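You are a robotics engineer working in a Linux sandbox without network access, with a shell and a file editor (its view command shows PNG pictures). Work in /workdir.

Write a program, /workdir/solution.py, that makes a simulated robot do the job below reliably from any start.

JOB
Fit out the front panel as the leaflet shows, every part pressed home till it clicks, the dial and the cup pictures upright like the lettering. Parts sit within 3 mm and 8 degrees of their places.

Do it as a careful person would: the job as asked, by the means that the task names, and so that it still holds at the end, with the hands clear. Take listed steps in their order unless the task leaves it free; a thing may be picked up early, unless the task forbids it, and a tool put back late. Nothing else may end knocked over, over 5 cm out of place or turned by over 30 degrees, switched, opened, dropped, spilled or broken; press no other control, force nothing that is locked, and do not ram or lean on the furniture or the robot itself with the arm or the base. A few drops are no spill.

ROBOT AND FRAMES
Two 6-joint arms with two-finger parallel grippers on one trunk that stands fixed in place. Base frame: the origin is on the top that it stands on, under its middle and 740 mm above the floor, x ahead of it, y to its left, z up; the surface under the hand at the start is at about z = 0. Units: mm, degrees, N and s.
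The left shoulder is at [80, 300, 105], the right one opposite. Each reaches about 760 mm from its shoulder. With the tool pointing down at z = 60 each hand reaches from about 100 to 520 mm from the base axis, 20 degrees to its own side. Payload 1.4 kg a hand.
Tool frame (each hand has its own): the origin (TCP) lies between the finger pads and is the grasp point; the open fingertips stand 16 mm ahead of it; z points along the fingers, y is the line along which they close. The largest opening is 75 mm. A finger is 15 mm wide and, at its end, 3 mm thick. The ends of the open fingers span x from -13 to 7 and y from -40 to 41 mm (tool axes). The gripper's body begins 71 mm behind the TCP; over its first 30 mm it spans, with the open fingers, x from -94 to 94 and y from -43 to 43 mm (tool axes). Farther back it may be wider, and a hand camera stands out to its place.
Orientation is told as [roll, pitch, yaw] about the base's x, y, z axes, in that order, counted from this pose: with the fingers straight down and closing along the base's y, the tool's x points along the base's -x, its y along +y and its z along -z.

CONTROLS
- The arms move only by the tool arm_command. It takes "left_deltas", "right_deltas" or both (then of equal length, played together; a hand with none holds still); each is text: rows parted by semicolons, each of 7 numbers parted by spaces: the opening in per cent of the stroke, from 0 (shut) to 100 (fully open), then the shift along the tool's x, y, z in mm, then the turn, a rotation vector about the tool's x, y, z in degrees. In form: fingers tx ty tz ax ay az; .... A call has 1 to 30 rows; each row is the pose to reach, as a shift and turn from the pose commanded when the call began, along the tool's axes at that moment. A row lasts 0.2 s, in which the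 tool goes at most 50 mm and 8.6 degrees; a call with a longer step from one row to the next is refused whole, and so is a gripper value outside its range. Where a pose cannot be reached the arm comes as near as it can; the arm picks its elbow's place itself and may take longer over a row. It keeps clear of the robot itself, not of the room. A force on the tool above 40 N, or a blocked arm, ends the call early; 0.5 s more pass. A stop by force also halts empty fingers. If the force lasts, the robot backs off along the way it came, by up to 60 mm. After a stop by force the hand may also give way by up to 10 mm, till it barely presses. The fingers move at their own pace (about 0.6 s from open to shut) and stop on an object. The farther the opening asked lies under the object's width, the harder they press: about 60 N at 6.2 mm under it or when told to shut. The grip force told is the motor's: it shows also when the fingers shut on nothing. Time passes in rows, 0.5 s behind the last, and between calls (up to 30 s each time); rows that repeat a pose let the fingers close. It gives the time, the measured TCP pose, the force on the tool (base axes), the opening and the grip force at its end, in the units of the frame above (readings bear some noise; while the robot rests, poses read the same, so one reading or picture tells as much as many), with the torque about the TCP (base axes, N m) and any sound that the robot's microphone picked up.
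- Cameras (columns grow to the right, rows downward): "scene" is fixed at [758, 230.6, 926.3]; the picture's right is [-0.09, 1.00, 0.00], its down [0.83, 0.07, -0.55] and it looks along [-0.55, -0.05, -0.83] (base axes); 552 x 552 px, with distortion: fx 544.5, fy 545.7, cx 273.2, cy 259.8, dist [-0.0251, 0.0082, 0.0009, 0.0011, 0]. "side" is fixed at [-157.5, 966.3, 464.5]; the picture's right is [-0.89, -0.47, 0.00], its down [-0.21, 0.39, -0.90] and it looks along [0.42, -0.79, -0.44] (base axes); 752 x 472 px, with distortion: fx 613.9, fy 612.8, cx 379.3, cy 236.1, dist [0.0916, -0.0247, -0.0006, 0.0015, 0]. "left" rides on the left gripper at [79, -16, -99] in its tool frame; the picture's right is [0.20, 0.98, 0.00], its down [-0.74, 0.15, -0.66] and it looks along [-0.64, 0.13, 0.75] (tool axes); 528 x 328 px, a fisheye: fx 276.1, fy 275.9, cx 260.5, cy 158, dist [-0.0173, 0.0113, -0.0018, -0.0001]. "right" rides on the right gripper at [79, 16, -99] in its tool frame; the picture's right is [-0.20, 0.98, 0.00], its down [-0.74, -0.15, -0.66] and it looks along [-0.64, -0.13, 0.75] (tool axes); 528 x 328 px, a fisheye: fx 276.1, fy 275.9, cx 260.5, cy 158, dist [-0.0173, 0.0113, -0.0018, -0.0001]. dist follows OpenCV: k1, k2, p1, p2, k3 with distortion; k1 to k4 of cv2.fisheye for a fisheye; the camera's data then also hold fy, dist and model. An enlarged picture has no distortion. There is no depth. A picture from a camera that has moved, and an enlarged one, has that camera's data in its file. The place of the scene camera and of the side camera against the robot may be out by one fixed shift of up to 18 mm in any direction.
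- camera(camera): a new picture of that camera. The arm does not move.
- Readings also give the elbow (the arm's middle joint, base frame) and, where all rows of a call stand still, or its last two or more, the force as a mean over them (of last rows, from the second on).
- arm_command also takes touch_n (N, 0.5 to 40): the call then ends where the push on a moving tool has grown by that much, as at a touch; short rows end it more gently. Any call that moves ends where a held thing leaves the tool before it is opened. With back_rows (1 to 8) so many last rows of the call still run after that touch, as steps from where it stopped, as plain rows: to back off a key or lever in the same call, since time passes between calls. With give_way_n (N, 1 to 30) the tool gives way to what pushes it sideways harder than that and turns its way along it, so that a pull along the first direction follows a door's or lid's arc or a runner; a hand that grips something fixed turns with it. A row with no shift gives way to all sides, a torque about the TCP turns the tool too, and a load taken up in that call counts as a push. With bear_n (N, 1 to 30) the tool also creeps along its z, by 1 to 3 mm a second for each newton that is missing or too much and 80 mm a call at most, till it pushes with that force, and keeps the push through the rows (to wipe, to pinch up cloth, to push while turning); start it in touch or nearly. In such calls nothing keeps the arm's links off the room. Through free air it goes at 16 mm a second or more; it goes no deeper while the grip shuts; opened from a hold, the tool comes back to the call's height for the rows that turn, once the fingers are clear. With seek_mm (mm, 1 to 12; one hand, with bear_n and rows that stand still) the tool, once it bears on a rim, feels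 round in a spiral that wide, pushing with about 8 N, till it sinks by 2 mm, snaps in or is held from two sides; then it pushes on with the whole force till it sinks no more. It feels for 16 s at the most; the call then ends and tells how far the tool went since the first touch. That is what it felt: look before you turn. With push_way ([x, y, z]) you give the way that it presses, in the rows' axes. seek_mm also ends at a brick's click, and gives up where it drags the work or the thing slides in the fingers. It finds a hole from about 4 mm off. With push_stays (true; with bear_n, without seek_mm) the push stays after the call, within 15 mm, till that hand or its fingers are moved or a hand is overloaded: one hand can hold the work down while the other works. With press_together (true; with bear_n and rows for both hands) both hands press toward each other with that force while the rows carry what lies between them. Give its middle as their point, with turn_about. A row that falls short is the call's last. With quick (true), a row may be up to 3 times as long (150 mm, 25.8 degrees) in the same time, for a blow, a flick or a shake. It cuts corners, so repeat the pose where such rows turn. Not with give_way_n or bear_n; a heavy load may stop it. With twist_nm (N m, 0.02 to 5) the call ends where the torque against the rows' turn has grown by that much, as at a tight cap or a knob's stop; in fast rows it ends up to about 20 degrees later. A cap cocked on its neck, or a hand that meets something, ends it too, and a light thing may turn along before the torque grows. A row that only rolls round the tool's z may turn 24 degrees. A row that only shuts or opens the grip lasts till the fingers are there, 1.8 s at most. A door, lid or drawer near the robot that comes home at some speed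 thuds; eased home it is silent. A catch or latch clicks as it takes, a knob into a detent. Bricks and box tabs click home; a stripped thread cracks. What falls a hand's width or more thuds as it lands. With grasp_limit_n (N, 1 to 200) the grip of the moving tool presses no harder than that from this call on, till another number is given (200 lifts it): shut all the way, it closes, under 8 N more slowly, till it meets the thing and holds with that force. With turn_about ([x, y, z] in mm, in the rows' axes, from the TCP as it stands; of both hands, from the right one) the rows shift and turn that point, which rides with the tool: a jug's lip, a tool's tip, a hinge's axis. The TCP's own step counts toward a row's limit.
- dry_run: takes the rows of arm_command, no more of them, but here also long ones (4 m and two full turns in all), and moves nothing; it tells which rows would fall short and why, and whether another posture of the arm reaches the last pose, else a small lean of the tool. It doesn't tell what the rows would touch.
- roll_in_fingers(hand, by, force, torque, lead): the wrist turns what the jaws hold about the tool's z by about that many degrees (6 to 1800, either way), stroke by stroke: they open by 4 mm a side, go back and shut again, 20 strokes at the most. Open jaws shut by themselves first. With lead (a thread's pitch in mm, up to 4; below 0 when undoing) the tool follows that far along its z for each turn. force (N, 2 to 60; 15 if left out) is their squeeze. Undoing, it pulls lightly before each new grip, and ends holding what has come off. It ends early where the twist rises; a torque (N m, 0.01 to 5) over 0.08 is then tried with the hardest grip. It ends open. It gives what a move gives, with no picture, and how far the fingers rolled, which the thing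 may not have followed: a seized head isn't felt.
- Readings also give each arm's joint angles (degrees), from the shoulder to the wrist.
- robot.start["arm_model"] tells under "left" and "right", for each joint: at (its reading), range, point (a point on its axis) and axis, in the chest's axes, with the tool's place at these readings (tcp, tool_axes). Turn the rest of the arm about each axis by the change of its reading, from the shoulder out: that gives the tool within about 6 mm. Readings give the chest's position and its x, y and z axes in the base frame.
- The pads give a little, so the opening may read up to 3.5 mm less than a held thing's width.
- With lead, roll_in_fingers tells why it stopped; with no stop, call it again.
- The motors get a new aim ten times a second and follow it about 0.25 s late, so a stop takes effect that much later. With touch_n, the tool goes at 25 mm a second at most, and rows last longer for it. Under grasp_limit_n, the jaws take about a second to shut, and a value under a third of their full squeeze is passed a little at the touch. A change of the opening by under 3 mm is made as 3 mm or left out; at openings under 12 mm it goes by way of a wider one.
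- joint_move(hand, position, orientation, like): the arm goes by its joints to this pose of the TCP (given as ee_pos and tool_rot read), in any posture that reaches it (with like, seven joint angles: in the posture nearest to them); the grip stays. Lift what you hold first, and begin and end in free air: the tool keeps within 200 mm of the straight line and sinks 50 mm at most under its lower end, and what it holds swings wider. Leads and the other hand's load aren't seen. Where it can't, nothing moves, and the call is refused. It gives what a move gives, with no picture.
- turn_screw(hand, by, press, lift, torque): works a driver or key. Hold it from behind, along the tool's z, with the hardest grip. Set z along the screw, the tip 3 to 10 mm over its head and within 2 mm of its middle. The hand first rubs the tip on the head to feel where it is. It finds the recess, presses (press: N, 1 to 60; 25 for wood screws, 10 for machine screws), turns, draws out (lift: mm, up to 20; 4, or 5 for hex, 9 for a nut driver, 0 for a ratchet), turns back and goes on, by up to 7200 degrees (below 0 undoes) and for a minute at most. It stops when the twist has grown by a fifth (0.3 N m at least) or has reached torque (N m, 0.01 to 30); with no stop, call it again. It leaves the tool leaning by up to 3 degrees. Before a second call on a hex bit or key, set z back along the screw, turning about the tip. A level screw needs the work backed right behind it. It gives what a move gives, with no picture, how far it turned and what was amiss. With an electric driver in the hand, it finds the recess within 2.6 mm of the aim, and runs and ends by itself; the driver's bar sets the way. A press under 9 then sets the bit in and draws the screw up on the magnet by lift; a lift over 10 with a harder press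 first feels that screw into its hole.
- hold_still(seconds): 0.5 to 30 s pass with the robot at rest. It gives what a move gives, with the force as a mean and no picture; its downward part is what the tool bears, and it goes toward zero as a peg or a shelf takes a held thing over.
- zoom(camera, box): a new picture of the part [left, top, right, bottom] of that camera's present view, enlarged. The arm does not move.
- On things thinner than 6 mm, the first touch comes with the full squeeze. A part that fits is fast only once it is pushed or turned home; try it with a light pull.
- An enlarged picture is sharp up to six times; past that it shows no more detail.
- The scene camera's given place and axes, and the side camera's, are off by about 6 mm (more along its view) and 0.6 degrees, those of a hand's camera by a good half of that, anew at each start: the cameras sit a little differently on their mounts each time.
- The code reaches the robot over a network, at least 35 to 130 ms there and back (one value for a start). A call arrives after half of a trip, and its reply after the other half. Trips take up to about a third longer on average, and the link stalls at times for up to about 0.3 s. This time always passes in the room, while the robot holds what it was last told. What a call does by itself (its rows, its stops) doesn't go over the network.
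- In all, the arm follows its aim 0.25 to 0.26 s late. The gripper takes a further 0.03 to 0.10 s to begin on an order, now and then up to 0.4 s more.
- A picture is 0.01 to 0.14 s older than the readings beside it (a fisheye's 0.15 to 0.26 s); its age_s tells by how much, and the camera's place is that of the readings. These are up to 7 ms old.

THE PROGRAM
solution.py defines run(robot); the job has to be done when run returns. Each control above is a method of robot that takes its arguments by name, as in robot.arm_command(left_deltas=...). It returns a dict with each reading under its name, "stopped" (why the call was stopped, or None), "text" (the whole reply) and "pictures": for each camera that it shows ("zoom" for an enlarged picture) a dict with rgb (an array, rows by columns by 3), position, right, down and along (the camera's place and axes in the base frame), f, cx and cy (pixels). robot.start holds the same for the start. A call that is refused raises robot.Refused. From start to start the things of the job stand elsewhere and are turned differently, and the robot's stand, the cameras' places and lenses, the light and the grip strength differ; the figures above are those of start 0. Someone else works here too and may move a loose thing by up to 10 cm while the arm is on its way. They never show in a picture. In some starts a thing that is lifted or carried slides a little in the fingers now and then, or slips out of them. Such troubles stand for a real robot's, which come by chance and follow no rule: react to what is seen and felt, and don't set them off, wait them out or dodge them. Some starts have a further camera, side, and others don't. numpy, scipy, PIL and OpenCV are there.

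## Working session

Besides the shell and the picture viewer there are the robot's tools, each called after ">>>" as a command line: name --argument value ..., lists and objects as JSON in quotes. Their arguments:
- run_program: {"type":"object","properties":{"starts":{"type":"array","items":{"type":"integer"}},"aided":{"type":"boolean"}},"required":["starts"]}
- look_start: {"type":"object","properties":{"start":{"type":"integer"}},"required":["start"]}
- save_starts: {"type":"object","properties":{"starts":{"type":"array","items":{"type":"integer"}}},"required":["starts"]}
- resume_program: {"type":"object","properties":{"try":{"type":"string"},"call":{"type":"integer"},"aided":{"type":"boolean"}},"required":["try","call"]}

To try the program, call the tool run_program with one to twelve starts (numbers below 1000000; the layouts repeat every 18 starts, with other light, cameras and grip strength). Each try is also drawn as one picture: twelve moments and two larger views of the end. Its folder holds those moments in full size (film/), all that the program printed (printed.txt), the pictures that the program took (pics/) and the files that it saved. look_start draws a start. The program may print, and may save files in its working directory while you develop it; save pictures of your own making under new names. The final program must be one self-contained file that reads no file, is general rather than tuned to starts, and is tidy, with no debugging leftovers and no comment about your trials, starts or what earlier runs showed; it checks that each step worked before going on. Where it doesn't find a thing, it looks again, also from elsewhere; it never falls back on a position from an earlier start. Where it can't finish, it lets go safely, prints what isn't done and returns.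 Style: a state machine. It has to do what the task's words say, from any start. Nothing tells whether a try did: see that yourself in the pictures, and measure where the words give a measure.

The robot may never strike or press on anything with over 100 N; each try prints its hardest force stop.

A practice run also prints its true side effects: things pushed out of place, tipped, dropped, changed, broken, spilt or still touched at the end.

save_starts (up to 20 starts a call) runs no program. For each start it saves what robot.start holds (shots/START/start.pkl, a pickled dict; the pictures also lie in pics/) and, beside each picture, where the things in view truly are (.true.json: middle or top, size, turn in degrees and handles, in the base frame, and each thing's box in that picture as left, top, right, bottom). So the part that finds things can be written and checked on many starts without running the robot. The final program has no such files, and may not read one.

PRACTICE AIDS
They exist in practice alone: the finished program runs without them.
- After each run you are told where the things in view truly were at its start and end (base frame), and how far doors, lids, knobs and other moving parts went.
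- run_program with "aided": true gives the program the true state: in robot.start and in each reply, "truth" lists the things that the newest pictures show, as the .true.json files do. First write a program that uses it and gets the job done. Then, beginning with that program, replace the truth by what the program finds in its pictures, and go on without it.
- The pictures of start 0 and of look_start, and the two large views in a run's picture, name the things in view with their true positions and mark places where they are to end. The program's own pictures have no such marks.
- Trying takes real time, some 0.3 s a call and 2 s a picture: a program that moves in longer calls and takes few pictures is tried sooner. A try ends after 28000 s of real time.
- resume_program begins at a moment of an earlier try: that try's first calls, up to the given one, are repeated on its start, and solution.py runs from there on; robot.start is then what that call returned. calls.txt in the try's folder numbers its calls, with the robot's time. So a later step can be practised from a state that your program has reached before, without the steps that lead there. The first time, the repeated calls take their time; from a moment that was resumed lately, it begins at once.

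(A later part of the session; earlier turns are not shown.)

```bash
cd /workdir && cat src/a_geom.py src/b_kin.py src/c_camera.py src/g_arm.py
```

```text
import collections
import copy
import functools
import math
import numpy as np
import cv2
from scipy import ndimage, optimize

# --------------------------------------------------------------------------- geometry
EX, EY, EZ = np.eye(3)
TOOL_DOWN = np.diag([-1.0, 1.0, -1.0])


def unit(v):
    return v / max(float(np.linalg.norm(v)), 1e-12)


def rot(vec):
    """Rotation matrix of a rotation vector in degrees."""
    return cv2.Rodrigues(np.radians(np.asarray(vec, float)))[0]


def rotvec(R):
    """Rotation vector in degrees of a rotation matrix."""
    return np.degrees(cv2.Rodrigues(np.ascontiguousarray(R, float))[0].ravel())


def angle(R):
    return math.degrees(math.acos(min(1.0, max(-1.0, (R[0, 0] + R[1, 1] + R[2, 2] - 1) / 2))))


def between(a, b):
    return math.degrees(math.acos(min(1.0, max(-1.0, float(unit(a) @ unit(b))))))


def align(a, b):
    """The shortest rotation that takes direction a to direction b."""
    axis = np.cross(a, b)
    if np.linalg.norm(axis) < 1e-9:
        axis = np.cross(a, EX if abs(unit(a)[0]) < 0.9 else EY)
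    return rot(unit(axis) * between(a, b))


def wrap(a):
    return (a + 180.0) % 360.0 - 180.0


def pose(R=np.eye(3), p=(0.0, 0.0, 0.0)):
    T = np.eye(4)
    T[:3, :3] = R
    T[:3, 3] = p
    return T


def shift(x, y, z):
    return pose(p=(x, y, z))


def turn(x, y, z):
    return pose(rot((x, y, z)))


def inv(T):
    return pose(T[:3, :3].T, -T[:3, :3].T @ T[:3, 3])


def apply(T, pts):
    return np.asarray(pts, float) @ T[:3, :3].T + T[:3, 3]


def apply_each(stack, point):
    return stack[..., :3, :3] @ np.asarray(point, float) + stack[..., :3, 3]


def raised(T, dz):
    return shift(0, 0, dz) @ T


def blend(A, B, s):
    return pose(A[:3, :3] @ rot(rotvec(A[:3, :3].T @ B[:3, :3]) * s), A[:3, 3] + (B[:3, 3] - A[:3, 3]) * s)


def apart(A, B):
    """Distance in mm and degrees between two poses."""
    return float(np.linalg.norm(A[:3, 3] - B[:3, 3])), angle(A[:3, :3].T @ B[:3, :3])


def from_rpy(rpy):
    return rot((0, 0, rpy[2])) @ rot((0, rpy[1], 0)) @ rot((rpy[0], 0, 0)) @ TOOL_DOWN


def to_rpy(R):
    M = R @ TOOL_DOWN
    return [math.degrees(math.atan2(M[2, 1], M[2, 2])), math.degrees(math.asin(min(1.0, max(-1.0, -M[2, 0])))),
            math.degrees(math.atan2(M[1, 0], M[0, 0]))]


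def orthonormal(M):
    U, _, Vt = np.linalg.svd(M)
    return U @ Vt

# --------------------------------------------------------------------------- kinematics
class Kinematics:
    """One arm: a turning base, three pitch joints, a sideways wrist joint and the roll.

    Its six angles q are the azimuth, the three pitches, the sideways lean and the roll, in degrees;
    they differ from the robot's joint readings only by signs and offsets.
    """
    MOVING = [0, 1, 3, 4, 5, 6]
    MASSES = [0.0, 1.47, 0.98, 0.87, 0.0, 0.9]

    def __init__(self, model, chest):
        pts = np.array(model["point"], float)[self.MOVING] + chest
        axes = np.array(model["axis"], float)[self.MOVING]
        at = np.array(model["at"], float)[self.MOVING]
        tool = pose(orthonormal(np.array(model["tool_axes"], float).T), np.array(model["tcp"]) + chest)
        self.base = np.array([pts[0, 0], pts[0, 1], pts[1, 2]])
        n = unit(axes[1])
        out = np.cross(n, EZ)
        wrist = pts[5] + axes[5] * ((pts[4] - pts[5]) @ axes[5])
        links = [pts[2] - pts[1], pts[3] - pts[2], wrist - pts[3]]
        self.reach_out = float((pts[1] - self.base) @ out)
        self.lengths = np.array([math.hypot(v @ out, v[2]) for v in links])
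        pitch = [math.degrees(math.atan2(v @ out, v[2])) % 360 for v in links]
        pitch[0] = wrap(pitch[0])
        self.tip = -apply(inv(tool), wrist)
        frame = rot((0, 0, math.degrees(math.atan2(out[1], out[0])))) @ rot((0, pitch[2], 0))
        lean, roll = self._wrist(frame.T @ tool[:3, :3])
        q = np.array([math.degrees(math.atan2(out[1], out[0])), pitch[0], pitch[1] - pitch[0], pitch[2] - pitch[1], lean, roll])
        self.sign = np.sign([axes[0] @ EZ, axes[1] @ n, axes[2] @ n, axes[3] @ n, axes[4] @ frame[:, 0], axes[5] @ tool[:3, 2]])
        self.offset = q - self.sign * at
        limits = np.array(model["range"], float)[self.MOVING] * self.sign[:, None] + self.offset[:, None]
        self.low, self.high = limits.min(1), limits.max(1)

    @staticmethod
    def _wrist(M):
        return math.degrees(math.atan2(-M[1, 2], M[2, 2])), math.degrees(math.atan2(-M[0, 1], M[0, 0]))

    def from_reading(self, angles):
        return self.sign * np.array(angles, float)[self.MOVING] + self.offset

    def to_reading(self, q):
        angles = np.zeros(7)
        angles[self.MOVING] = (q - self.offset) * self.sign
        return angles

    def chain(self, q):
        """For one set of angles or a stack: the tool's pose, with a point on each joint's axis and that axis."""
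        a = np.radians(q)[..., None]
        cos, sin, pitch = np.cos(a), np.sin(a), np.cumsum(a[..., 1:4, :], -2)
        out, n = cos[..., 0, :] * EX + sin[..., 0, :] * EY, cos[..., 0, :] * EY - sin[..., 0, :] * EX
        along = out[..., None, :] * np.sin(pitch) + EZ * np.cos(pitch)
        pts, axes, T = np.empty(a.shape[:-1] + (3,)), np.empty(a.shape[:-1] + (3,)), np.zeros(a.shape[:-2] + (4, 4))
        pts[..., 0, :], pts[..., 1, :] = self.base, self.base + self.reach_out * out
        pts[..., 2:5, :] = pts[..., 1:2, :] + np.cumsum(along * self.lengths[:, None], -2)
        pts[..., 5, :] = pts[..., 4, :]
        x, ahead = out * np.cos(pitch[..., 2, :]) - EZ * np.sin(pitch[..., 2, :]), along[..., 2, :]
        y, z = n * cos[..., 4, :] + ahead * sin[..., 4, :], ahead * cos[..., 4, :] - n * sin[..., 4, :]
        axes[..., 0, :], axes[..., 1:4, :], axes[..., 4, :], axes[..., 5, :] = EZ, n[..., None, :], x, z
        T[..., :3, 0], T[..., :3, 1], T[..., :3, 2] = x * cos[..., 5, :] + y * sin[..., 5, :], y * cos[..., 5, :] - x * sin[..., 5, :], z
        T[..., :3, 3], T[..., 3, 3] = pts[..., 4, :] + T[..., :3, :3] @ self.tip, 1.0
        return T, pts, axes

    def fk(self, q):
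        return self.chain(q)[0]

    def jacobian(self, q, point):
        """The shift in mm of a point of the tool and its turn in degrees (base axes) for one degree of each joint."""
        T, pts, axes = self.chain(q)
        return np.vstack([np.cross(axes, apply(T, point) - pts).T * math.radians(1), axes.T])

    def torques(self, q, point, force):
        """The torques in N m with which a point of the tool exerts a force."""
        return force @ self.jacobian(q, point)[:3] / math.radians(1000)

    def loads(self, q):
        """The torque in N m that the arm's own weight puts on each joint."""
        T, pts, axes = self.chain(q)
        centres = np.array([pts[0], (pts[1] + pts[2]) / 2, (pts[2] + pts[3]) / 2, (pts[3] + pts[4]) / 2, pts[4], apply(T, (-40, 0, -105))])
        arms = ((centres[None] - pts[:, None]) * np.triu(np.tile(self.MASSES, (6, 1)))[..., None]).sum(1)
        return (axes * np.cross(arms, -0.00981 * EZ)).sum(1)

    def ik(self, T):
        """The elbow-up angles for one tool pose or a stack of them; nan where the arm is too short."""
        R = T[..., :3, :3]
        w = T[..., :3, 3] - R @ self.tip - self.base
        radius, azimuth = np.hypot(w[..., 0], w[..., 1]), np.arctan2(w[..., 1], w[..., 0])
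        ca, sa = np.cos(azimuth)[..., None], np.sin(azimuth)[..., None]
        out, across, up = ca * R[..., 0, :] + sa * R[..., 1, :], ca * R[..., 1, :] - sa * R[..., 0, :], R[..., 2, :]
        pitch = np.arctan2(out[..., 2], up[..., 2]) % (2 * math.pi)
        sp, cp = np.sin(pitch), np.cos(pitch)
        a, b, c = self.lengths
        u, v = radius - self.reach_out - c * sp, w[..., 2] - c * cp
        bend = (u * u + v * v - a * a - b * b) / (2 * a * b)
        elbow = np.arccos(np.where((np.abs(bend) < 1) & (radius > 40), bend, np.nan))
        shoulder = np.arctan2(u, v) - np.arctan2(b * np.sin(elbow), a + b * bend)
        lean = np.arctan2(-across[..., 2], out[..., 2] * sp + up[..., 2] * cp)
        roll = np.arctan2(up[..., 1] * sp - out[..., 1] * cp, out[..., 0] * cp - up[..., 0] * sp)
        return np.degrees(np.stack([azimuth, shoulder, elbow, pitch - shoulder - elbow, lean, roll], -1))

    def slack(self, q):
        """Degrees to the nearest end of a joint, the stretched elbow included; below 0 out of reach."""
        room = np.minimum(np.minimum(q - self.low, self.high - q).min(-1), (q[..., 2] - 12) / 2)
        return np.nan_to_num(room, nan=-99.0)
# --------------------------------------------------------------------------- pictures
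class View:
    """A picture with its camera: T is the camera's pose (x right, y down, z along the view)."""

    def __init__(self, data):
        self.rgb = data["rgb"]
        self.h, self.w = self.rgb.shape[:2]
        self.T = pose(orthonormal(np.array([data["right"], data["down"], data["along"]], float).T), data["position"])
        self.f = np.array([data["f"], data.get("fy", data["f"])], float)
        self.c = np.array([data["cx"], data["cy"]], float)
        self.dist = None if data.get("dist") is None else np.array(data["dist"], float)
        self.fisheye = data.get("model") == "fisheye"

    def pixels(self, pts):
        """Pixels of points given in the camera's frame."""
        pts = np.asarray(pts, float)
        xy = pts[..., :2] / np.maximum(pts[..., 2:], 1e-3)
        if self.dist is not None:
            r2 = (xy ** 2).sum(-1, keepdims=True)
            k = self.dist
            if self.fisheye:
                t = np.arctan(np.sqrt(r2))
                xy = xy * t * (1 + k[0] * t ** 2 + k[1] * t ** 4 + k[2] * t ** 6 + k[3] * t ** 8) / np.sqrt(r2 + 1e-12)
            else:
                r2 = np.minimum(r2, 1.5)
                xy = xy * (1 + k[0] * r2 + k[1] * r2 ** 2)
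        return xy * self.f + self.c

    def rays(self, uv):
        """Directions in the camera's frame for pixels of an enlarged picture."""
        xy = (np.asarray(uv, float) - self.c) / self.f
        return np.concatenate([xy, np.ones(xy.shape[:-1] + (1,))], -1)

    def inside(self, uv, border=0.0):
        return (uv[..., 0] >= border) & (uv[..., 0] <= self.w - 1 - border) & (uv[..., 1] >= border) & (uv[..., 1] <= self.h - 1 - border)

# --------------------------------------------------------------------------- moving an arm
OPEN = 75.0
FINGERTIP = np.array([1.5, 0.0, 16.0])


class Blocked(Exception):
    """A move was stopped."""


class NoWay(Blocked):
    """A move wasn't begun, as there is no way to make it."""


class Arm:
    """An arm with its hand and camera. Poses are true ones, angles q are in terms of the motors' readings.

    errors: the joints' offsets, their sag in degrees per N m, and how far the TCP lay from its reading at the start.
    kin is the arm as its motors tell it, real as it is. load is the weight in N that the hand carries at point.
    """
    SAG = np.array([0.0, 0.05, 0.16, 0.55, 0.85, 1.7])
    STIFFNESS = np.array([72.0, 74.0, 74.0, 14.0, 14.0, 12.0])
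    FRICTION = np.array([0.42, 0.35, 0.35, 0.66, 0.66, 0.62])
    FRICTION_PER_LOAD = np.array([0.0, 0.075, 0.085, 0.0, 0.0, 0.0])
    FRICTION_MIDDLE = np.array([0.0, -0.05, -0.22, -0.06, 0.0, 0.0])
    SUBSETS = [np.array([k >> j & 1 for j in range(6)], bool) for k in range(1, 64)]

    def __init__(self, robot, hand):
        self.robot, self.hand, self.side = robot, hand, 1 if hand == "left" else -1
        self.kin = Kinematics(robot.start["arm_model"][hand], np.array(robot.start["chest position"], float))
        self.opening, self.gain, self.clicks, self.anchored = OPEN, None, 0, False
        self.load, self.point, self.bias = 0.0, FINGERTIP, np.zeros(6)
        self.take(robot.start)
        self.first, self.aim = self.q, self.kin.fk(self.q)
        self.learn(np.concatenate([np.zeros(6), self.SAG, np.zeros(3)]))
        self.fisheye = View(robot.start["pictures"][hand])
        self.mount = pose((inv(self.aim) @ self.fisheye.T)[:3, :3], (79.2, -16.3 * self.side, -99.8))

    def take(self, reply):
        self.reply = reply
        self.q = self.kin.ik(pose(from_rpy(reply[self.hand + "_tool_rot"]), reply[self.hand + "_ee_pos"]))
        joints = self.kin.from_reading(reply[self.hand + "_joint angles"])
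        if not np.abs(self.q - joints).max() < 1.0:
            self.q = joints
        self.width = float(reply[self.hand + "_grip_width"])
        self.clicks += sum("snap" in line or "click" in line for line in reply["text"].splitlines() if "heard" in line)

    def true_angles(self, q, errors=None):
        errors = self.errors if errors is None else errors
        return q + errors[:6] + errors[6:12] * self.kin.loads(q)

    def built_with(self, errors):
        real = copy.copy(self.kin)
        real.base = real.base + errors[12:] + (real.fk(self.first) - real.fk(self.true_angles(self.first, errors)))[:3, 3]
        return real

    def learn(self, errors):
        self.errors, self.real = errors, self.built_with(errors)

    def tool(self, q=None, errors=None):
        return (self.real if errors is None else self.built_with(errors)).fk(self.true_angles(self.q if q is None else q, errors))

    def angles_for(self, T):
        q = wanted = self.real.ik(T)
        for _ in range(0 if np.isnan(q).any() else 2):
            q = q + wanted - self.true_angles(q)
        return q

    def lead(self, q, way, push=0.0):
        """The aim that brings the soft joints to q when they move this way, and lets the hand push down with so many N."""
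        aim = q + self.bias + self.FRICTION_MIDDLE
        if push or self.load:
            torque = self.kin.torques(self.true_angles(q), self.point, -EZ)
            aim += np.degrees(torque * (push - self.load) / self.STIFFNESS) + torque * push * self.errors[6:12]
            way = np.clip(way + torque * push, -1, 1)
        aim += (self.FRICTION + self.FRICTION_PER_LOAD * np.abs(self.kin.loads(q))) * way
        aim[2] = max(aim[2], 4.0)
        return self.kin.fk(np.clip(aim, self.kin.low + 0.2, self.kin.high - 0.2))

    def command(self, aims, **options):
        """Plays these aims of the tool, with further rows between them where a step is too long. Raises Blocked at a stop."""
        rows = [self.aim]
        for aim in aims:
            mm, degrees = apart(rows[-1], aim)
            n, start = int(max(mm / 48, degrees / 8.3)) + 1, rows[-1]
            rows += [blend(start, aim, (k + 1) / n) for k in range(n)]
        for batch in np.array_split(np.array(rows[1:]), math.ceil((len(rows) - 1) / 30)):
            text = "; ".join(" ".join(f"{v:.3f}" for v in (self.opening / OPEN * 100, *step_between(self.aim, aim))) for aim in batch)
            self.take(self.robot.arm_command(**{self.hand + "_deltas": text}, **options))
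            self.aim = batch[-1]
            trouble = self.reply["stopped"] or ("out of reach" if "out of reach" in self.reply["text"] else None)
            if trouble:
                self.aim, self.anchored = self.kin.fk(self.q), False
                raise Blocked(trouble)

    def follow(self, path, step=40.0):
        """Goes through these angles in rows of at most step mm."""
        aims, q = [], self.q
        for goal in path:
            way = np.sign(goal - q) * (np.abs(goal - q) > 0.1)
            aims += [self.lead(x, way) for x in np.linspace(q, goal, 2 + int(np.abs(goal - q).max() * 20 / step))[1:]]
            q = goal
        rows = [self.aim]
        for aim, following in zip(aims, aims[1:]):
            mm, degrees = apart(rows[-1], following)
            if mm > step or degrees > 8.2 * min(1.0, step / 25):
                rows.append(aim)
        self.command(rows[1:] + [aims[-1], aims[-1], self.lead(q, 0)])

    def line(self, T, step=15.0):
        start = self.tool()
        mm, degrees = apart(start, T)
        n = int(max(mm / 25, degrees / 10)) + 1
        path = np.array([self.angles_for(blend(start, T, (k + 1) / n)) for k in range(n)])
        if np.isnan(path).any():
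            raise NoWay("out of reach")
        self.follow(path, step)

    def settle(self, T, point, tolerance, tries=5, weights=(1.0, 1.0, 0.7, 0.6, 0.6, 0.8)):
        """Brings a point of the tool to where it lies at pose T, with as few joints as will do, since each slips unevenly."""
        for _ in range(tries):
            here = self.tool() @ shift(*point)
            miss = offset_from(T @ shift(*point), here) * weights
            if np.linalg.norm(miss) < tolerance:
                break
            J = self.kin.jacobian(self.true_angles(self.q), point) * np.array(weights)[:, None]
            best = (np.inf, None)
            for moved in self.SUBSETS:
                dq = np.zeros(6)
                dq[moved] = np.linalg.solve(J[:, moved].T @ J[:, moved] + 0.01 * np.eye(moved.sum()), J[:, moved].T @ miss)
                best = min(best, (np.sum((J @ dq - miss) ** 2) + np.sum((0.13 * J[:, moved]) ** 2), dq), key=lambda x: x[0])
            if best[0] > np.sum(miss ** 2) * 1.6:
                break
            way, goal = np.sign(best[1]), self.q + best[1]
            self.command([self.lead(self.q + best[1] * s, way * (0.6 + 0.4 * s)) for s in (0.0, 0.3, 0.6, 0.85, 1.0, 1.0)] + [self.lead(goal, 0)])
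            self.bias = np.clip(self.bias + 0.5 * (goal - self.q), -1.0, 1.0)
        return offset_from(T @ shift(*point), self.tool() @ shift(*point))

    def press(self, q, newtons, since=0.0):
        """Builds up a push straight down, toward angles that the hand has nearly reached."""
        start = self.q if since == 0 else q
        way = np.sign(q - start) * (np.abs(q - start) > 0.1)
        self.command([self.lead(start + (q - start) * s, way, since + (newtons - since) * s) for s in (0.25, 0.5, 0.75, 1, 1, 1)])

    def relax(self, since):
        """Ends a push, with the hand where it is."""
        q = self.q - self.kin.torques(self.true_angles(self.q), self.point, -EZ) * since * self.errors[6:12]
        self.command([self.lead(q, 0, since * s) for s in (0.6, 0.3, 0, 0)])

    def anchor(self):
        """In free air: makes the aim, which a stop leaves uncertain, known again."""
        self.bias = np.zeros(6)
        if not self.anchored:
            aim = self.lead(self.q, 0)
            self.take(self.robot.joint_move(hand=self.hand, position=aim[:3, 3].tolist(), orientation=to_rpy(aim[:3, :3]),
                                            like=self.kin.to_reading(self.q).tolist()))
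            self.aim, self.anchored = aim, not self.reply["stopped"]

    def grip(self, opening, **options):
        self.opening = min(OPEN, opening)
        self.command([self.aim] * 3, **options)

    def zoom(self, box):
        shot = Shot(self.robot.zoom(camera=self.hand, box=[int(round(v)) for v in box])["pictures"]["zoom"], self)
        self.gain = shot.gain
        return shot

    def look(self, point, size):
        """An enlarged picture of a field about size mm wide around a point."""
        at = apply(inv(self.tool() @ self.mount), point)
        half = min(max(size / 2 * self.fisheye.f[0] / np.linalg.norm(at), 35), self.fisheye.h / 2)
        u, v = np.clip(self.fisheye.pixels(at), half, [self.fisheye.w - half, self.fisheye.h - half])
        return self.zoom((u - half, v - half, u + half, v + half))

    def find_fingers(self):
        """Refines where the camera sits on the hand, from a picture of the open fingers."""
        shot, fingers, given = self.zoom((130, 68, 390, 328)), finger_shape(self.width), self.mount

        def prior(T):
            return offset_from(inv(T), given) / np.array([4, 4, 4, 0.35, 0.35, 0.35])
        starts = [np.zeros(3), *(5 * np.eye(3)), *(-5 * np.eye(3))]
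        fit = max((Fit([shot], fingers, inv(shift(*s) @ given), prior, (30, 20, 12, 8, 5, 3), 1.5) for s in starts), key=lambda f: f.support)
        if fit.support > 0.5:
            self.mount = inv(fit.T)
        return fit.support > 0.5


class Calibration:
    """A Kalman filter for the panel's place and both arms' joint offsets and sag, fed by sightings of the panel."""
    SCATTER = np.random.default_rng(1).normal(size=(30, 6)) * np.linspace(0, 1.4, 30)[np.r_[0, 29:0:-1], None] ** 0.5

    def __init__(self, arms, x, y, yaw, earlier=None):
        self.arms, self.place = arms, np.array([x, y, yaw], float)
        self.cov = np.diag(np.array(([0.6, 0.7, 0.9, 2.8, 2.0, 2.8, 0.01, 0.05, 0.07, 0.3, 0.4, 1.0, 2, 2, 2]) * 2 + [15, 15, 4]) ** 2)
        if earlier:
            self.cov[:30, :30] = earlier.cov[:30, :30]

    def panel(self, place=None):
        x, y, yaw = self.place if place is None else place
        return pose(rot((0, 0, yaw)), (x, y, PANEL_TOP))

    def loosen(self, mm):
        self.cov[-3:, -3:] += np.diag([mm, mm, mm / 4]) ** 2

    def _compare(self, shot, T, change):
        """With the state changed so: how the panel should lie from its pose T in the picture, the slope of that, and its noise."""
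        arm = shot.arm
        index = np.r_[15 * self.arms.index(arm) + np.arange(15), 30:33]

        def miss(x):
            return step_between(T, inv(arm.tool(shot.q, x[:15]) @ arm.mount) @ self.panel(x[15:]))
        x, H, lever = np.concatenate([arm.errors, self.place]) + change[index], np.zeros((6, 33)), np.eye(6)
        here = miss(x)
        H[:, index] = np.array([(miss(x + 0.01 * e) - here) / 0.01 for e in np.eye(18)]).T
        lever[:3, 3:] = np.cross(inv(arm.mount @ T)[:3, 3], np.eye(3)).T * math.radians(1)
        return here, H, lever @ np.diag([1.0, 1.0, 1.0, 0.35, 0.35, 0.35]) ** 2 @ lever.T

    def fit(self, shot, screens=()):
        """The best fit of the panel to a picture, begun from poses as widely scattered as its place is in doubt."""
        expected = inv(shot.pose) @ self.panel()
        _, H, noise = self._compare(shot, expected, np.zeros(33))
        root = np.linalg.cholesky(H @ self.cov @ H.T + noise)
        whiten, best = np.linalg.inv(root) / 4, None
        for k, scatter in enumerate(self.SCATTER):
            fit = Fit([shot], PANEL, nudged(expected, root @ scatter), lambda T: whiten @ step_between(expected, T),
                      (24, 14, 8, 5, 3) if k % 2 else (14, 8, 5, 3), 3.0, [shot.hand(), *screens])
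            best = fit if best is None or fit.merit > best.merit else best
            if best.support > 0.88 and best.count > 80:
                break
        return best

    def update(self, shot, fit):
        """Takes in a sighting, unless it is poor or too far from what is known."""
        if fit.support < 0.7 or fit.count < 40:
            return False
        change = np.zeros(33)
        for _ in range(3):
            miss, H, noise = self._compare(shot, fit.T, change)
            innovation, spread = H @ change - miss, H @ self.cov @ H.T + noise + fit.cov
            gain = self.cov @ H.T @ np.linalg.inv(spread)
            change = gain @ innovation
        self.surprise = float(innovation @ np.linalg.solve(spread, innovation))
        if self.surprise > 45:
            return False
        for k, arm in enumerate(self.arms):
            arm.learn(arm.errors + change[15 * k:15 * k + 15])
        self.place, self.cov = self.place + change[30:], self.cov - gain @ H @ self.cov
        return True
```

```bash
cd /workdir && cat src/h_parts.py src/i_terrain.py src/j_plan.py
```

```text
# --------------------------------------------------------------------------- what each part is and how it may be held
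def tipped(degrees, toward=0.0):
    """The direction that lies this far from a part's z, toward that bearing."""
    return rot((0, 0, toward)) @ rot((0, degrees, 0)) @ EZ


class Part:
    """A part to be fitted.

    seat: its pose on the panel when it is home. entry: its height above the seat when its foot meets the rim.
    loose: the greatest such height at which it may be let go. spins: turns about its z that leave it as it was.
    rests: its directions that point up when it lies flat; leans: those when it lies on the edge of something.
    pinches: bearing and width of the lines along which the fingers may close. They meet it at anchor and reach depth farther.
    top: where it is pressed. cues: the kinds of spot that may be this part. least: the quality from which a sighting counts.
    """
    spins, anchor, depth, drop_tilt, weight = [0], 0.0, 5.0, 15.0, 0.0
    pictured, round, tries, least = False, False, 10, 0.3

    def __init__(self, name, shape, cues, seat):
        self.name, self.shape, self.cues, self.seat = name, shape, cues, shift(*seat)
        self.pose, self.handled, self.clicked, self.home = None, False, False, False
        grips = [(turn(0, 0, bearing - 90) @ shift(0, 0, self.anchor) @ pose(TOOL_DOWN) @ turn(0, tilt, 0) @ shift(-2, 0, self.depth - 16), width)
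                 for bearing, width in self.pinches for tilt in range(-180, 180, 4)]
        self.grips, self.widths = np.array([g for g, _ in grips]), np.array([w for _, w in grips], float)
        self.turns = np.array([turn(0, 0, a) for a in self.spins])

    def resting(self, up, yaw, point):
        """Its pose with this direction of it pointing up and its lowest corner at the height of the point."""
        R = rot((0, 0, yaw)) @ align(up, EZ)
        return pose(R, point - EZ * (self.shape.verts @ R[2]).min())

    def misfit(self, T, seat):
        """How far T lies beside and above the seat in mm, and by how many degrees it is tilted and turned."""
        D = inv(seat) @ T
        yaw = rotvec(align(D[:3, 2], EZ) @ D[:3, :3])[2]
        turned = 0.0 if len(self.spins) > 2 else min(abs(wrap(yaw - a)) for a in self.spins)
        return math.hypot(D[0, 3], D[1, 3]), D[2, 3], between(D[:3, 2], EZ), turned

    def seated(self, T, seat):
        """Its pose on the seat that is nearest to T."""
        if len(self.spins) > 2:
            return pose(align(T[:3, 2], seat[:3, 2]) @ T[:3, :3], seat[:3, 3])
        return min(seat @ self.turns, key=lambda home: apart(home, T)[1])

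    def fit(self, shot, T, prior, reaches, screens):
        return Fit([shot], self.shape, T, prior, reaches, 1.0, screens)

    def nearest_rest(self, R):
        """The orientation nearest to R in which it lies flat."""
        ups = [rot((0, 0, spin)) @ up for up in self.rests for spin in (range(0, 360, 3) if self.round else self.spins)]
        return align(R @ max(ups, key=lambda up: R[2] @ up), EZ) @ R

    def turned_by(self, A, B):
        """The least angle between two poses of it, as they look."""
        if self.round:
            return between(A[:3, 2], B[:3, 2])
        return min(angle(A[:3, :3].T @ B[:3, :3] @ spin[:3, :3]) for spin in self.turns)


class Cap(Part):
    pinches = [(0, 22), (90, 20), (180, 22), (270, 20)]
    rests, leans = [EZ, EX, -EX, EY, -EY, -EZ], [tipped(30, a) for a in range(0, 360, 45)]
    entry, loose, depth, top, pictured, tries = 6.7, 3.5, -1.0, 8.5, True, 24

    def __init__(self, colour, x):
        self.spins = [0, 180] if colour == "red" else [0]
        super().__init__(colour + " cap", cap_shape(colour), ["white", "dark"] if colour == "white" else [colour], (x, 0, 8.8))


class Gauge(Part):
    pinches = [(a, 54) for a in range(0, 360, 15)]
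    rests, leans = [EZ, -EZ] + [tipped(80, a) for a in range(0, 360, 90)], [tipped(20)]
    entry, loose, anchor, top, weight, pictured, round, tries, least = 22.1, 12.0, 12.5, 16.9, 4.0, True, True, 4, 0.5

    def __init__(self):
        super().__init__("gauge", gauge_shape(), ["white", "dark", "black"], (-125, 0, -4.6))

    def fit(self, shot, T, prior, reaches, screens):
        fit = super().fit(shot, T, prior, reaches, screens)
        if not fit.count or between(-fit.T[:3, 3], fit.T[:3, 2]) > 72:
            return fit
        fit.support *= 0.6
        return max([fit] + [DialFit(shot, start, prior, screens) for start in (T, fit.T)], key=lambda f: f.merit)


class Lens(Part):
    pinches, spins = [(90, 17.5)], list(range(0, 360, 15))
    rests, leans = [tipped(81)], [tipped(62), tipped(102), EZ]
    entry, loose, anchor, top, drop_tilt, round = 20.0, 11.0, 9.5, 17.0, 5.0, True

    def __init__(self, colour, tone, y):
        super().__init__(colour + " lens", lens_shape(tone), [colour, "black"], (100, y, -3))


class Rocker(Part):
    pinches, spins = [(0, 27), (90, 35)], [0, 180]
    rests, leans = [EZ, tipped(82), tipped(82, 90), -EZ], [tipped(58), tipped(58, 90), tipped(105)]
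    entry, loose, anchor, top = 20.0, 11.0, 5.5, 14.0

    def __init__(self):
        super().__init__("rocker", rocker_shape(), ["red", "black"], (141.8, 0, -3.5))


class Knob(Part):
    pinches, spins = [(90, 42)], list(range(0, 360, 15))
    rests, leans = [EZ, EX, -EZ], [tipped(20)]
    entry, loose, depth, top, round = 14.0, 6.0, 6.0, 14.0, True

    def __init__(self, name, x):
        super().__init__(name, knob_shape(), ["brown"], (x, 0, 20))


def parts_in_order():
    """The parts in the order of the leaflet's steps."""
    return ([Cap(colour, x) for colour, x in zip(CAP_PICTURES, SOCKET_X)]
            + [Gauge(), Lens("orange", "orange", -22), Lens("green", "lime", 22), Rocker(), Knob("steam knob", -190), Knob("water knob", 190)])
# --------------------------------------------------------------------------- what stands on the bench
class Terrain:
    """The height of everything on the bench, on a grid of millimetres."""
    CORNER, SIZE = np.array([-300, -800]), (1200, 1600)

    def __init__(self, heights=None):
        self.heights = np.zeros(self.SIZE, np.float32) if heights is None else heights.copy()
        self._widened, self._rolled = {}, {}

    def stack(self, pts, height):
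        """Raises the ground under the hull of these points to that height."""
        hull = cv2.convexHull((np.asarray(pts)[:, 1::-1] - self.CORNER[::-1]).astype(np.float32))[:, 0]
        low = np.clip(hull.min(0).astype(int) - 1, 0, self.SIZE[::-1])
        patch = self.heights[low[1]:max(0, int(hull[:, 1].max()) + 2), low[0]:max(0, int(hull[:, 0].max()) + 2)]
        if patch.size:
            mask = cv2.fillConvexPoly(np.zeros(patch.shape, np.uint8), np.round((hull - low) * 16).astype(np.int32), 1, shift=4)
            np.maximum(patch, np.float32(height), out=patch, where=mask > 0)

    def add(self, shape, T):
        for solid in shape.solids:
            pts = apply(T, solid.verts)
            self.stack(pts, pts[:, 2].max() + (3 if solid.tone == TONE_NAMES.index("chrome") else 0))

    def _lookup(self, grid, cell, pts):
        i, j = (np.clip(((pts[..., k] - self.CORNER[k] + 0.5) / cell).astype(np.int32), 0, grid.shape[k] - 1) for k in (0, 1))
        return grid[i, j]

    def height(self, pts, margin=0):
        """The greatest height within margin mm of each point."""
        if margin not in self._widened:
            self._widened[margin] = cv2.dilate(self.heights, cv2.getStructuringElement(cv2.MORPH_ELLIPSE, (2 * margin + 1,) * 2))
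        return self._lookup(self._widened[margin], 1, np.asarray(pts, float))

    def ball_gap(self, pts, radius):
        """How far balls around these points could sink."""
        if radius not in self._rolled:
            coarse = cv2.dilate(self.heights, np.ones((4, 4), np.uint8), anchor=(0, 0))[::4, ::4]
            span = np.arange(-(radius // 4), radius // 4 + 1) * 4.0
            under = radius ** 2 - span[:, None] ** 2 - span ** 2
            self._rolled[radius] = ndimage.grey_dilation(coarse, footprint=under >= 0, structure=np.sqrt(np.maximum(under, 0)))
        return pts[..., 2] - self._lookup(self._rolled[radius], 4, pts)


FINGER_EDGE = np.array([(7, 16), (1.5, 16), (-4, 16), (-9.5, 10.6), (-15, 5.3), (-23, -4.5), (-32, -15), (-41, -26), (-51, -38), (-61, -50),
                        (8, 8), (8.5, 0), (8.5, -12), (9, -30), (9, -50)])


def on_hand(T, x, y, z):
    """For a stack of the tool's poses: the points that have these coordinates in it."""
    return T[:, None, :3, 3] + sum(np.asarray(v, float)[..., None] * T[:, None, :3, k] for k, v in enumerate((x, y, z)))


def on_links(joints, axes):
    """Middles of balls that cover the wrist's motor, the wrist and the forearm."""
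    forearm = joints[:, 2:3] + (joints[:, 3:4] - joints[:, 2:3]) * np.array([1.0, 0.8, 0.55, 0.3])[:, None]
    return np.concatenate([joints[:, 4:5] - 66 * axes[:, 4:5], joints[:, 4:5], forearm], 1)


def hand_gaps(arm, terrain, q, shut, wide):
    """For a stack of true angles, with the fingers anywhere from shut to wide apart: how far the hand could sink
    till the fingers touch, till they come within 5 mm of a wall, and till the rest of the hand or the arm touches."""
    T, joints, axes = arm.real.chain(q)
    shut, wide = (np.broadcast_to(w, len(T))[:, None] / 2 for w in (shut, wide))
    x, z = FINGER_EDGE.T
    inner, outer = np.interp(z, [-50, -12, 16], [2.7, 0.7, 0]), np.interp(z, [-50, -12, 16], [22, 6.3, 2.3])
    fingers = on_hand(T, np.tile(x, 4), np.hstack([shut + inner, wide + outer, -shut - inner, -wide - outer]), np.tile(z, 4))
    rails = on_hand(T, [-81, -55, -28, -1] * 3, (wide + 18) * np.repeat([1, -1, 0], 4), [-72])
    rest = np.hstack([terrain.ball_gap(np.hstack([rails, on_hand(T, [-85, 45], [0, -12 * arm.side], [-109])]), 10),
                      terrain.ball_gap(on_hand(T, [87], [-18 * arm.side], [-109]), 20), terrain.ball_gap(on_links(joints, axes), 40)])
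    return (fingers[..., 2] - terrain.height(fingers, 1)).min(1), (fingers[..., 2] - terrain.height(fingers, 5)).min(1), rest.min(1)


def from_segment(pts, a, b):
    share = ((pts - a) * (b - a)).sum(-1, keepdims=True) / ((b - a) ** 2).sum(-1, keepdims=True)
    return np.linalg.norm(pts - a - np.clip(share, 0, 1) * (b - a), axis=-1)


def from_block(*excess):
    """The distance to a box or cylinder, from how far the points lie beyond each of its faces."""
    return np.sqrt(sum(np.maximum(e, 0) ** 2 for e in excess)) + np.minimum(functools.reduce(np.maximum, excess), 0)


def body_gap(arm, q, wide):
    """For a stack of true angles: the room between the arm and what the robot keeps clear of, its mast, foot and upper arm."""
    gap, wide = np.full(len(q), 99.0), np.broadcast_to(wide, len(q))[:, None] / 2
    for kin, angles in ((arm.real, q), (arm.kin, q - arm.errors[:6])):
        T, joints, axes = kin.chain(angles)
        k = (np.hypot(*(T[:, :2, 3] - kin.base[:2]).T) < 290) | (np.hypot(*T[:, :2, 3].T) < 260) | (q[:, 0] * arm.side < -70)
        T, joints, axes = T[k], joints[k], axes[k]
        pts = np.hstack([on_hand(T, [-83, -40, 3, 1, -10, -45, -3], side * (wide[k] + [24, 19, 19, 1, 4, 10, 10]), [-65, -74, -74, 11, -12, -42, -42])
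                         for side in (1, -1)] + [on_hand(T, [89, 53, -79], np.array([-18, -4, 0]) * arm.side, [-113, -106, -90]), on_links(joints, axes)])
        radius, z, foot = np.hypot(pts[..., 0], pts[..., 1]), pts[..., 2], np.abs(pts - kin.base)
        room = np.minimum.reduce([from_segment(pts, np.array([11.0, 0, 50]), np.array([-165.0, 0, 550])) - 29,
                                  from_block(radius - 60, z - 53), from_block(radius - 38, z - 103),
                                  from_block(foot[..., 0] - 44, foot[..., 1] - 108, z - 64), np.linalg.norm(pts - joints[:, 1:2], axis=2) - 53])
        room[:, :19] = np.minimum(room[:, :19], from_segment(pts[:, :19], joints[:, 1:2], joints[:, 2:3]) - 44)
        gap[k] = np.minimum(gap[k], (room - ([9, 3, 3, 1, 4, 7, 7] * 2 + [7, 3, 14, 30, 35, 40, 45, 45, 45])).min(1))
    return gap
# --------------------------------------------------------------------------- planning
LIFT = 35.0
PICK_SPARE, SEAT_SPARE = 14.0, 6.0
REGRIP_COST = 14.0


def shortfall(value, enough, scale):
    return (np.maximum(0.0, enough - value) / scale) ** 2


def tilt_of(T):
    return np.degrees(np.arccos(np.clip(-T[..., 2, 2], -1, 1)))


def joint_room(arm, T):
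    q = arm.real.ik(T)
    return q, arm.kin.slack(q - arm.errors[:6])


def strain(arm, terrain, T, widths, spare, rise=0.0, lift=LIFT):
    """The cost of having the hand at each pose, or rise mm over it, with the lift above it; and how far it could sink from there."""
    shape = T.shape[:-2]
    T, widths = T.reshape(-1, 4, 4), np.broadcast_to(widths, shape).ravel()
    cost, gap = np.full(len(T), np.inf), np.zeros(len(T))
    k = np.nonzero((T[:, 2, 2] < -0.45) & (np.abs(T[:, 2, 1]) < 0.55))[0]
    (q, room), (above, room_above) = joint_room(arm, T[k]), joint_room(arm, raised(T[k], lift))
    room = np.minimum(room, room_above + 1)
    k, q, above, room = (x[room > 3] for x in (k, q, above, room))
    if len(k):
        wide = np.minimum(OPEN, widths[k] + spare)
        tips, walls, body = hand_gaps(arm, terrain, q, widths[k], wide)
        own = np.minimum(body_gap(arm, q, wide), body_gap(arm, above, wide))
        fair = (shortfall(room, 14, 4) + shortfall(body + rise, 16, 5) + 4 * (walls + rise < 0) + shortfall(tips + rise, 3, 2)
                + shortfall(own, 22, 4) + (tilt_of(T[k]) / 25) ** 2 + (T[k, 2, 1] / 0.17) ** 2)
        cost[k], gap[k] = np.where((tips + rise > 0.3) & (body + rise > 2) & (own > 0), fair, np.inf), np.minimum(tips, body - 3)
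    return cost.reshape(shape), gap.reshape(shape)


class Planner:
    """Chooses grips, and where a part is put down between two grips, so that it ends on its seat at the least cost.

    KNACKS are ways to take a part in a tight place, each with its cost: the hand rolled, held higher, or opened less.
    """
    KNACKS = sorted(((roll / 8) ** 2 + rise ** 2 / 2 + (PICK_SPARE - spare) * 0.8, roll, rise, spare)
                    for roll in (0, -15, 15, -30, 30) for rise in (0, 2, 4) for spare in (PICK_SPARE, 7))

    def __init__(self, part, seat, terrains, spots):
        self.part, self.seat, self.terrains, self.spots = part, seat, terrains, spots
        self.onward = {arm: self.seat_costs(arm, part.grips, part.widths)[0].min(0) for arm in terrains}
        self.stops = self.stop_values = None

    def seat_costs(self, arm, grips, widths):
        """By the part's spin and by grip: the cost of seating it, and the height over the seat at which it is let go."""
        T = (self.seat @ self.part.turns)[:, None] @ grips
        cost, gap = strain(arm, self.terrains[arm], T, widths, SEAT_SPARE, self.part.loose, self.part.entry + 22)
        grazing = shortfall((T @ arm.mount)[..., 2, 3] - self.seat[2, 3], 85, 35)
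        return cost + grazing + 2.0 * (gap < 1) + 0.5 * (tilt_of(T) / 25) ** 2, np.clip(1.5 - gap, 0, self.part.loose)

    def pick_costs(self, arm, poses):
        """By pose, spin and grip: the cost of taking the part up."""
        T = (poses[:, None] @ self.part.turns)[:, :, None] @ self.part.grips
        return strain(arm, self.terrains[arm], T, self.part.widths, PICK_SPARE)[0]

    def put_costs(self, arm, grips, widths):
        """By stop, spin and grip: the cost of putting the part down, and the hand's pose. It may be let go a little tilted."""
        rests = (self.stops[:, None] @ self.part.turns)[:, :, None]
        T = rests @ grips
        pitch = np.degrees(np.arctan2(T[..., 2, 0], -T[..., 2, 2]))
        eased = np.round(np.sign(pitch) * np.clip(np.abs(pitch) - 34, 0, self.part.drop_tilt) / 5) * 5
        for a in np.unique(eased[eased != 0]):
            T[eased == a] = T[eased == a] @ shift(2, 0, 14) @ turn(0, a, 0) @ shift(-2, 0, -14)
            T[eased == a, 2, 3] += self.part.shape.radius * 0.01 * abs(a)
        return strain(arm, self.terrains[arm], T, widths, PICK_SPARE)[0] + 0.3 * np.abs(eased), T

    def allow_regrips(self):
        """Adds the ways that lead by the free spots of the bench; tells whether these are new."""
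        if self.stops is not None or not len(self.spots):
            return False
        part = self.part
        self.stops = np.array([part.resting(up, yaw, spot) for spot in self.spots for up in part.rests
                               for yaw in range(0, 360, 360 if len(part.pinches) * len(part.spins) > 12 and abs(up[2]) > 0.99 and not part.pictured else 30)])
        picks = {arm: self.pick_costs(arm, self.stops).min(1) for arm in self.terrains}
        puts = {arm: self.put_costs(arm, part.grips, part.widths)[0].min(1) for arm in self.terrains}
        for _ in range(4):
            self.stop_values = REGRIP_COST + np.min([(picks[arm] + self.onward[arm]).min(1) for arm in self.terrains], 0)
            for arm in self.terrains:
                self.onward[arm] = np.minimum(self.onward[arm], (puts[arm] + self.stop_values[:, None]).min(0))
        return True

    def pick(self, T, shunned=(), hand=None):
        """The arm, the hand's pose and its opening for taking the part up from pose T; None if there is no way.

        Poses like the shunned ones cost more, and those like the given pose of the hand less.
        """
        best = self._pick(T, self.KNACKS[:1], shunned, hand)
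        if best[0] > 10:
            best = self._pick(T, self.KNACKS, shunned, hand)
        if best[0] > REGRIP_COST + 6 and self.allow_regrips():
            best = self._pick(T, self.KNACKS, shunned, hand)
        return best[1]

    def _pick(self, T, knacks, shunned, hand):
        def like(hands, other):
            return np.einsum("...ij,ij", hands[..., :3, :3], other[:3, :3]) > 2.93
        best, plain = (np.inf, None), (T @ self.part.turns)[:, None] @ self.part.grips
        for extra, roll, rise, spare in knacks:
            if extra >= best[0]:
                break
            hands, widths = raised(plain @ turn(0, 0, roll), rise), self.part.widths + abs(roll) / 6
            for arm, terrain in self.terrains.items():
                cost = strain(arm, terrain, hands, widths, spare)[0] + self.onward[arm] + extra
                cost += sum(12 * like(hands, failed) for other, failed in shunned if other is arm) - (0 if hand is None else 3 * like(hands, hand))
                s, g = np.unravel_index(cost.argmin(), cost.shape)
                best = min(best, (cost[s, g], (arm, hands[s, g], min(OPEN, widths[g] + spare))), key=lambda x: x[0])
        return best

    def carry(self, arm, grip, width, may_seat=True):
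        """For a part that is held: ("seat", the hand's pose, the height of letting go), ("stop", the hand's pose, 0) or None."""
        cost, release = (x[:, 0] for x in self.seat_costs(arm, grip[None], width))
        cost, s = cost + (0 if may_seat else np.inf), cost.argmin()
        if cost[s] > REGRIP_COST + 8:
            self.allow_regrips()
        if self.stops is not None:
            put, hands = self.put_costs(arm, grip[None], width)
            total = put[..., 0] + np.minimum(self.stop_values, 500)[:, None] + np.linalg.norm(self.stops[:, :3, 3] - arm.tool()[:3, 3], axis=1)[:, None] / 300
            k = np.unravel_index(total.argmin(), total.shape)
            if total[k] < cost[s]:
                return "stop", hands[k][0], 0.0
        return ("seat", self.seat @ self.part.turns[s] @ grip, float(release[s])) if np.isfinite(cost[s]) else None


PRESS_POSES = np.array([pose(rot((0, 0, yaw)) @ TOOL_DOWN @ rot((lean, tilt, 0))) @ shift(*-FINGERTIP)
                        for yaw in range(0, 360, 10) for tilt in range(-36, 37, 6) for lean in (-15, 0, 15)])


def pressing_pose(arm, terrain, point):
    """The cost and the pose of the best way to press on a point with the shut fingers."""
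    T = shift(*point) @ PRESS_POSES
    cost = strain(arm, terrain, T, 0.0, 2.0)[0] + (tilt_of(T) / 12) ** 2 + np.linalg.norm(T[:, :3, :3] - arm.tool()[:3, :3], axis=(1, 2)) / 2
    return float(cost.min()), T[cost.argmin()]


VIEW_POSES = np.array([pose(rot((0, 0, yaw)) @ TOOL_DOWN @ rot((0, tilt, 0))) @ shift(-5, 0, -back)
                       for yaw in range(0, 360, 15) for tilt in range(-45, 31, 15) for back in (65, 100, 150, 220)])


def viewpoint(arm, terrain, point, facing=None, used=()):
    """The cost and the pose of the best view of a point, toward a face of it if given, and away from the eyes already used."""
    T = shift(*point) @ VIEW_POSES
    q, room = joint_room(arm, T)
    T, q, room = T[room > 4], q[room > 4], room[room > 4]
    if not len(T):
        return np.inf, None
    tips, _, body = hand_gaps(arm, terrain, q, OPEN, OPEN)
    clear = np.minimum.reduce([tips, body, body_gap(arm, q, OPEN)])
    sight = (T @ arm.mount)[:, :3, 3] - point
    far = np.linalg.norm(sight, axis=1)
    way = sight / far[:, None]
    line = point + way[:, None] * np.arange(30, 150, 8.0)[:, None]
    cost = (shortfall(room, 10, 4) + shortfall(clear, 40, 8) + ((far - 180) / 50) ** 2 + np.abs(q - arm.q).max(1) / 90
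            + 20 * (line[..., 2] < terrain.height(line, 5)).any(1) + 1e4 * (clear < 15))
    cost += shortfall(way[:, 2], 0.85, 0.12) if facing is None else shortfall(way @ facing, 0.75, 0.1) + shortfall(way[:, 2], 0.6, 0.1)
    for eye in used:
        cost += shortfall(np.linalg.norm(way - unit(eye - point), axis=1), 0.6, 0.15)
    return float(cost.min()), T[cost.argmin()]


def tucked(azimuth, roll=0.0):
    return np.array([azimuth, -14.0, 92.0, 92.0, 0.0, roll])


def route(arm, terrain, goal, load=None):
    """Angles to pass on the way to the goal angles, well clear of everything; None if there is no such way.
    load: the middle, in the tool's frame, of a part that is held."""
    def lifted(q, dz):
        up = arm.angles_for(raised(arm.tool(q), dz))
        return [up] if dz and arm.kin.slack(up) > 1 else []

    def cost(way):
        corners = [arm.q] + way + [goal]
        q = np.vstack([np.linspace(a, b, 2 + int((np.abs(b - a) / [2, 2, 2, 4, 4, 6]).max())) for a, b in zip(corners, corners[1:])]) + bent
        T, wide = arm.real.fk(q), max(arm.width, arm.opening)
        _, walls, body = hand_gaps(arm, terrain, q, arm.width, wide)
        gaps = [walls, body, body_gap(arm, q, wide), terrain.ball_gap(apply_each(T, (0, 0, 5)), 10) + 5]
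        gap = np.min(gaps + ([] if load is None else [terrain.ball_gap(apply_each(T, load), 20)]), 0)
        travel = np.concatenate([[0], np.cumsum(np.linalg.norm(np.diff(T[:, :3, 3], axis=0), axis=1))])

        def wanted(clearance, enough):
            return np.minimum(enough, np.minimum(clearance[0] + 0.3 * travel, clearance[-1] + 0.3 * (travel[-1] - travel)))
        if (gap < np.minimum(wanted(gap, 22) - 12, 6)).any():
            return np.inf
        return len(q) / 10 + travel[-1] / 150 + shortfall(gap, wanted(gap, 22), 3).max() + shortfall(T[:, 2, 3], wanted(T[:, 2, 3], 80), 12).max()
    middle = (arm.q + goal) / 2
    bent = arm.true_angles(middle) - middle
    ways = [lifted(arm.q, a) + lifted(goal, b) for a, b in ((0, 0), (30, 0), (0, 30), (30, 30), (60, 30), (30, 60), (70, 70))]
    ways += [lifted(arm.q, a) + via + lifted(goal, a) for a in (0, 35) for via in (
        [tucked(middle[0], middle[5])], [tucked(arm.q[0], arm.q[5]), tucked(goal[0], goal[5])], [tucked(arm.q[0], goal[5]), tucked(goal[0], goal[5])],
        [tucked(arm.q[0], arm.q[5]), tucked(goal[0], arm.q[5]), tucked(goal[0], goal[5])])]
    best, chance = min(((cost(way), way) for way in ways), key=lambda x: x[0]), np.random.default_rng(0)
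    for k in range(400):
        if best[0] < 25 + k / 4:
            break
        vias = [arm.q + (goal - arm.q) * share * chance.uniform(0.5, 1.3, 6) + chance.normal([0, -12, 0, 0, 0, 0], [20, 10, 18, 18, 15, 15])
                for share in ((0.5,), (0.15, 0.85))[k % 2]]
        if all(arm.kin.slack(via) > 3 for via in vias):
            way = lifted(arm.q, chance.choice([0, 25])) + vias + lifted(goal, chance.choice([0, 25]))
            best = min(best, (cost(way), way), key=lambda x: x[0])
    return best[1] + [goal] if np.isfinite(best[0]) else None
```

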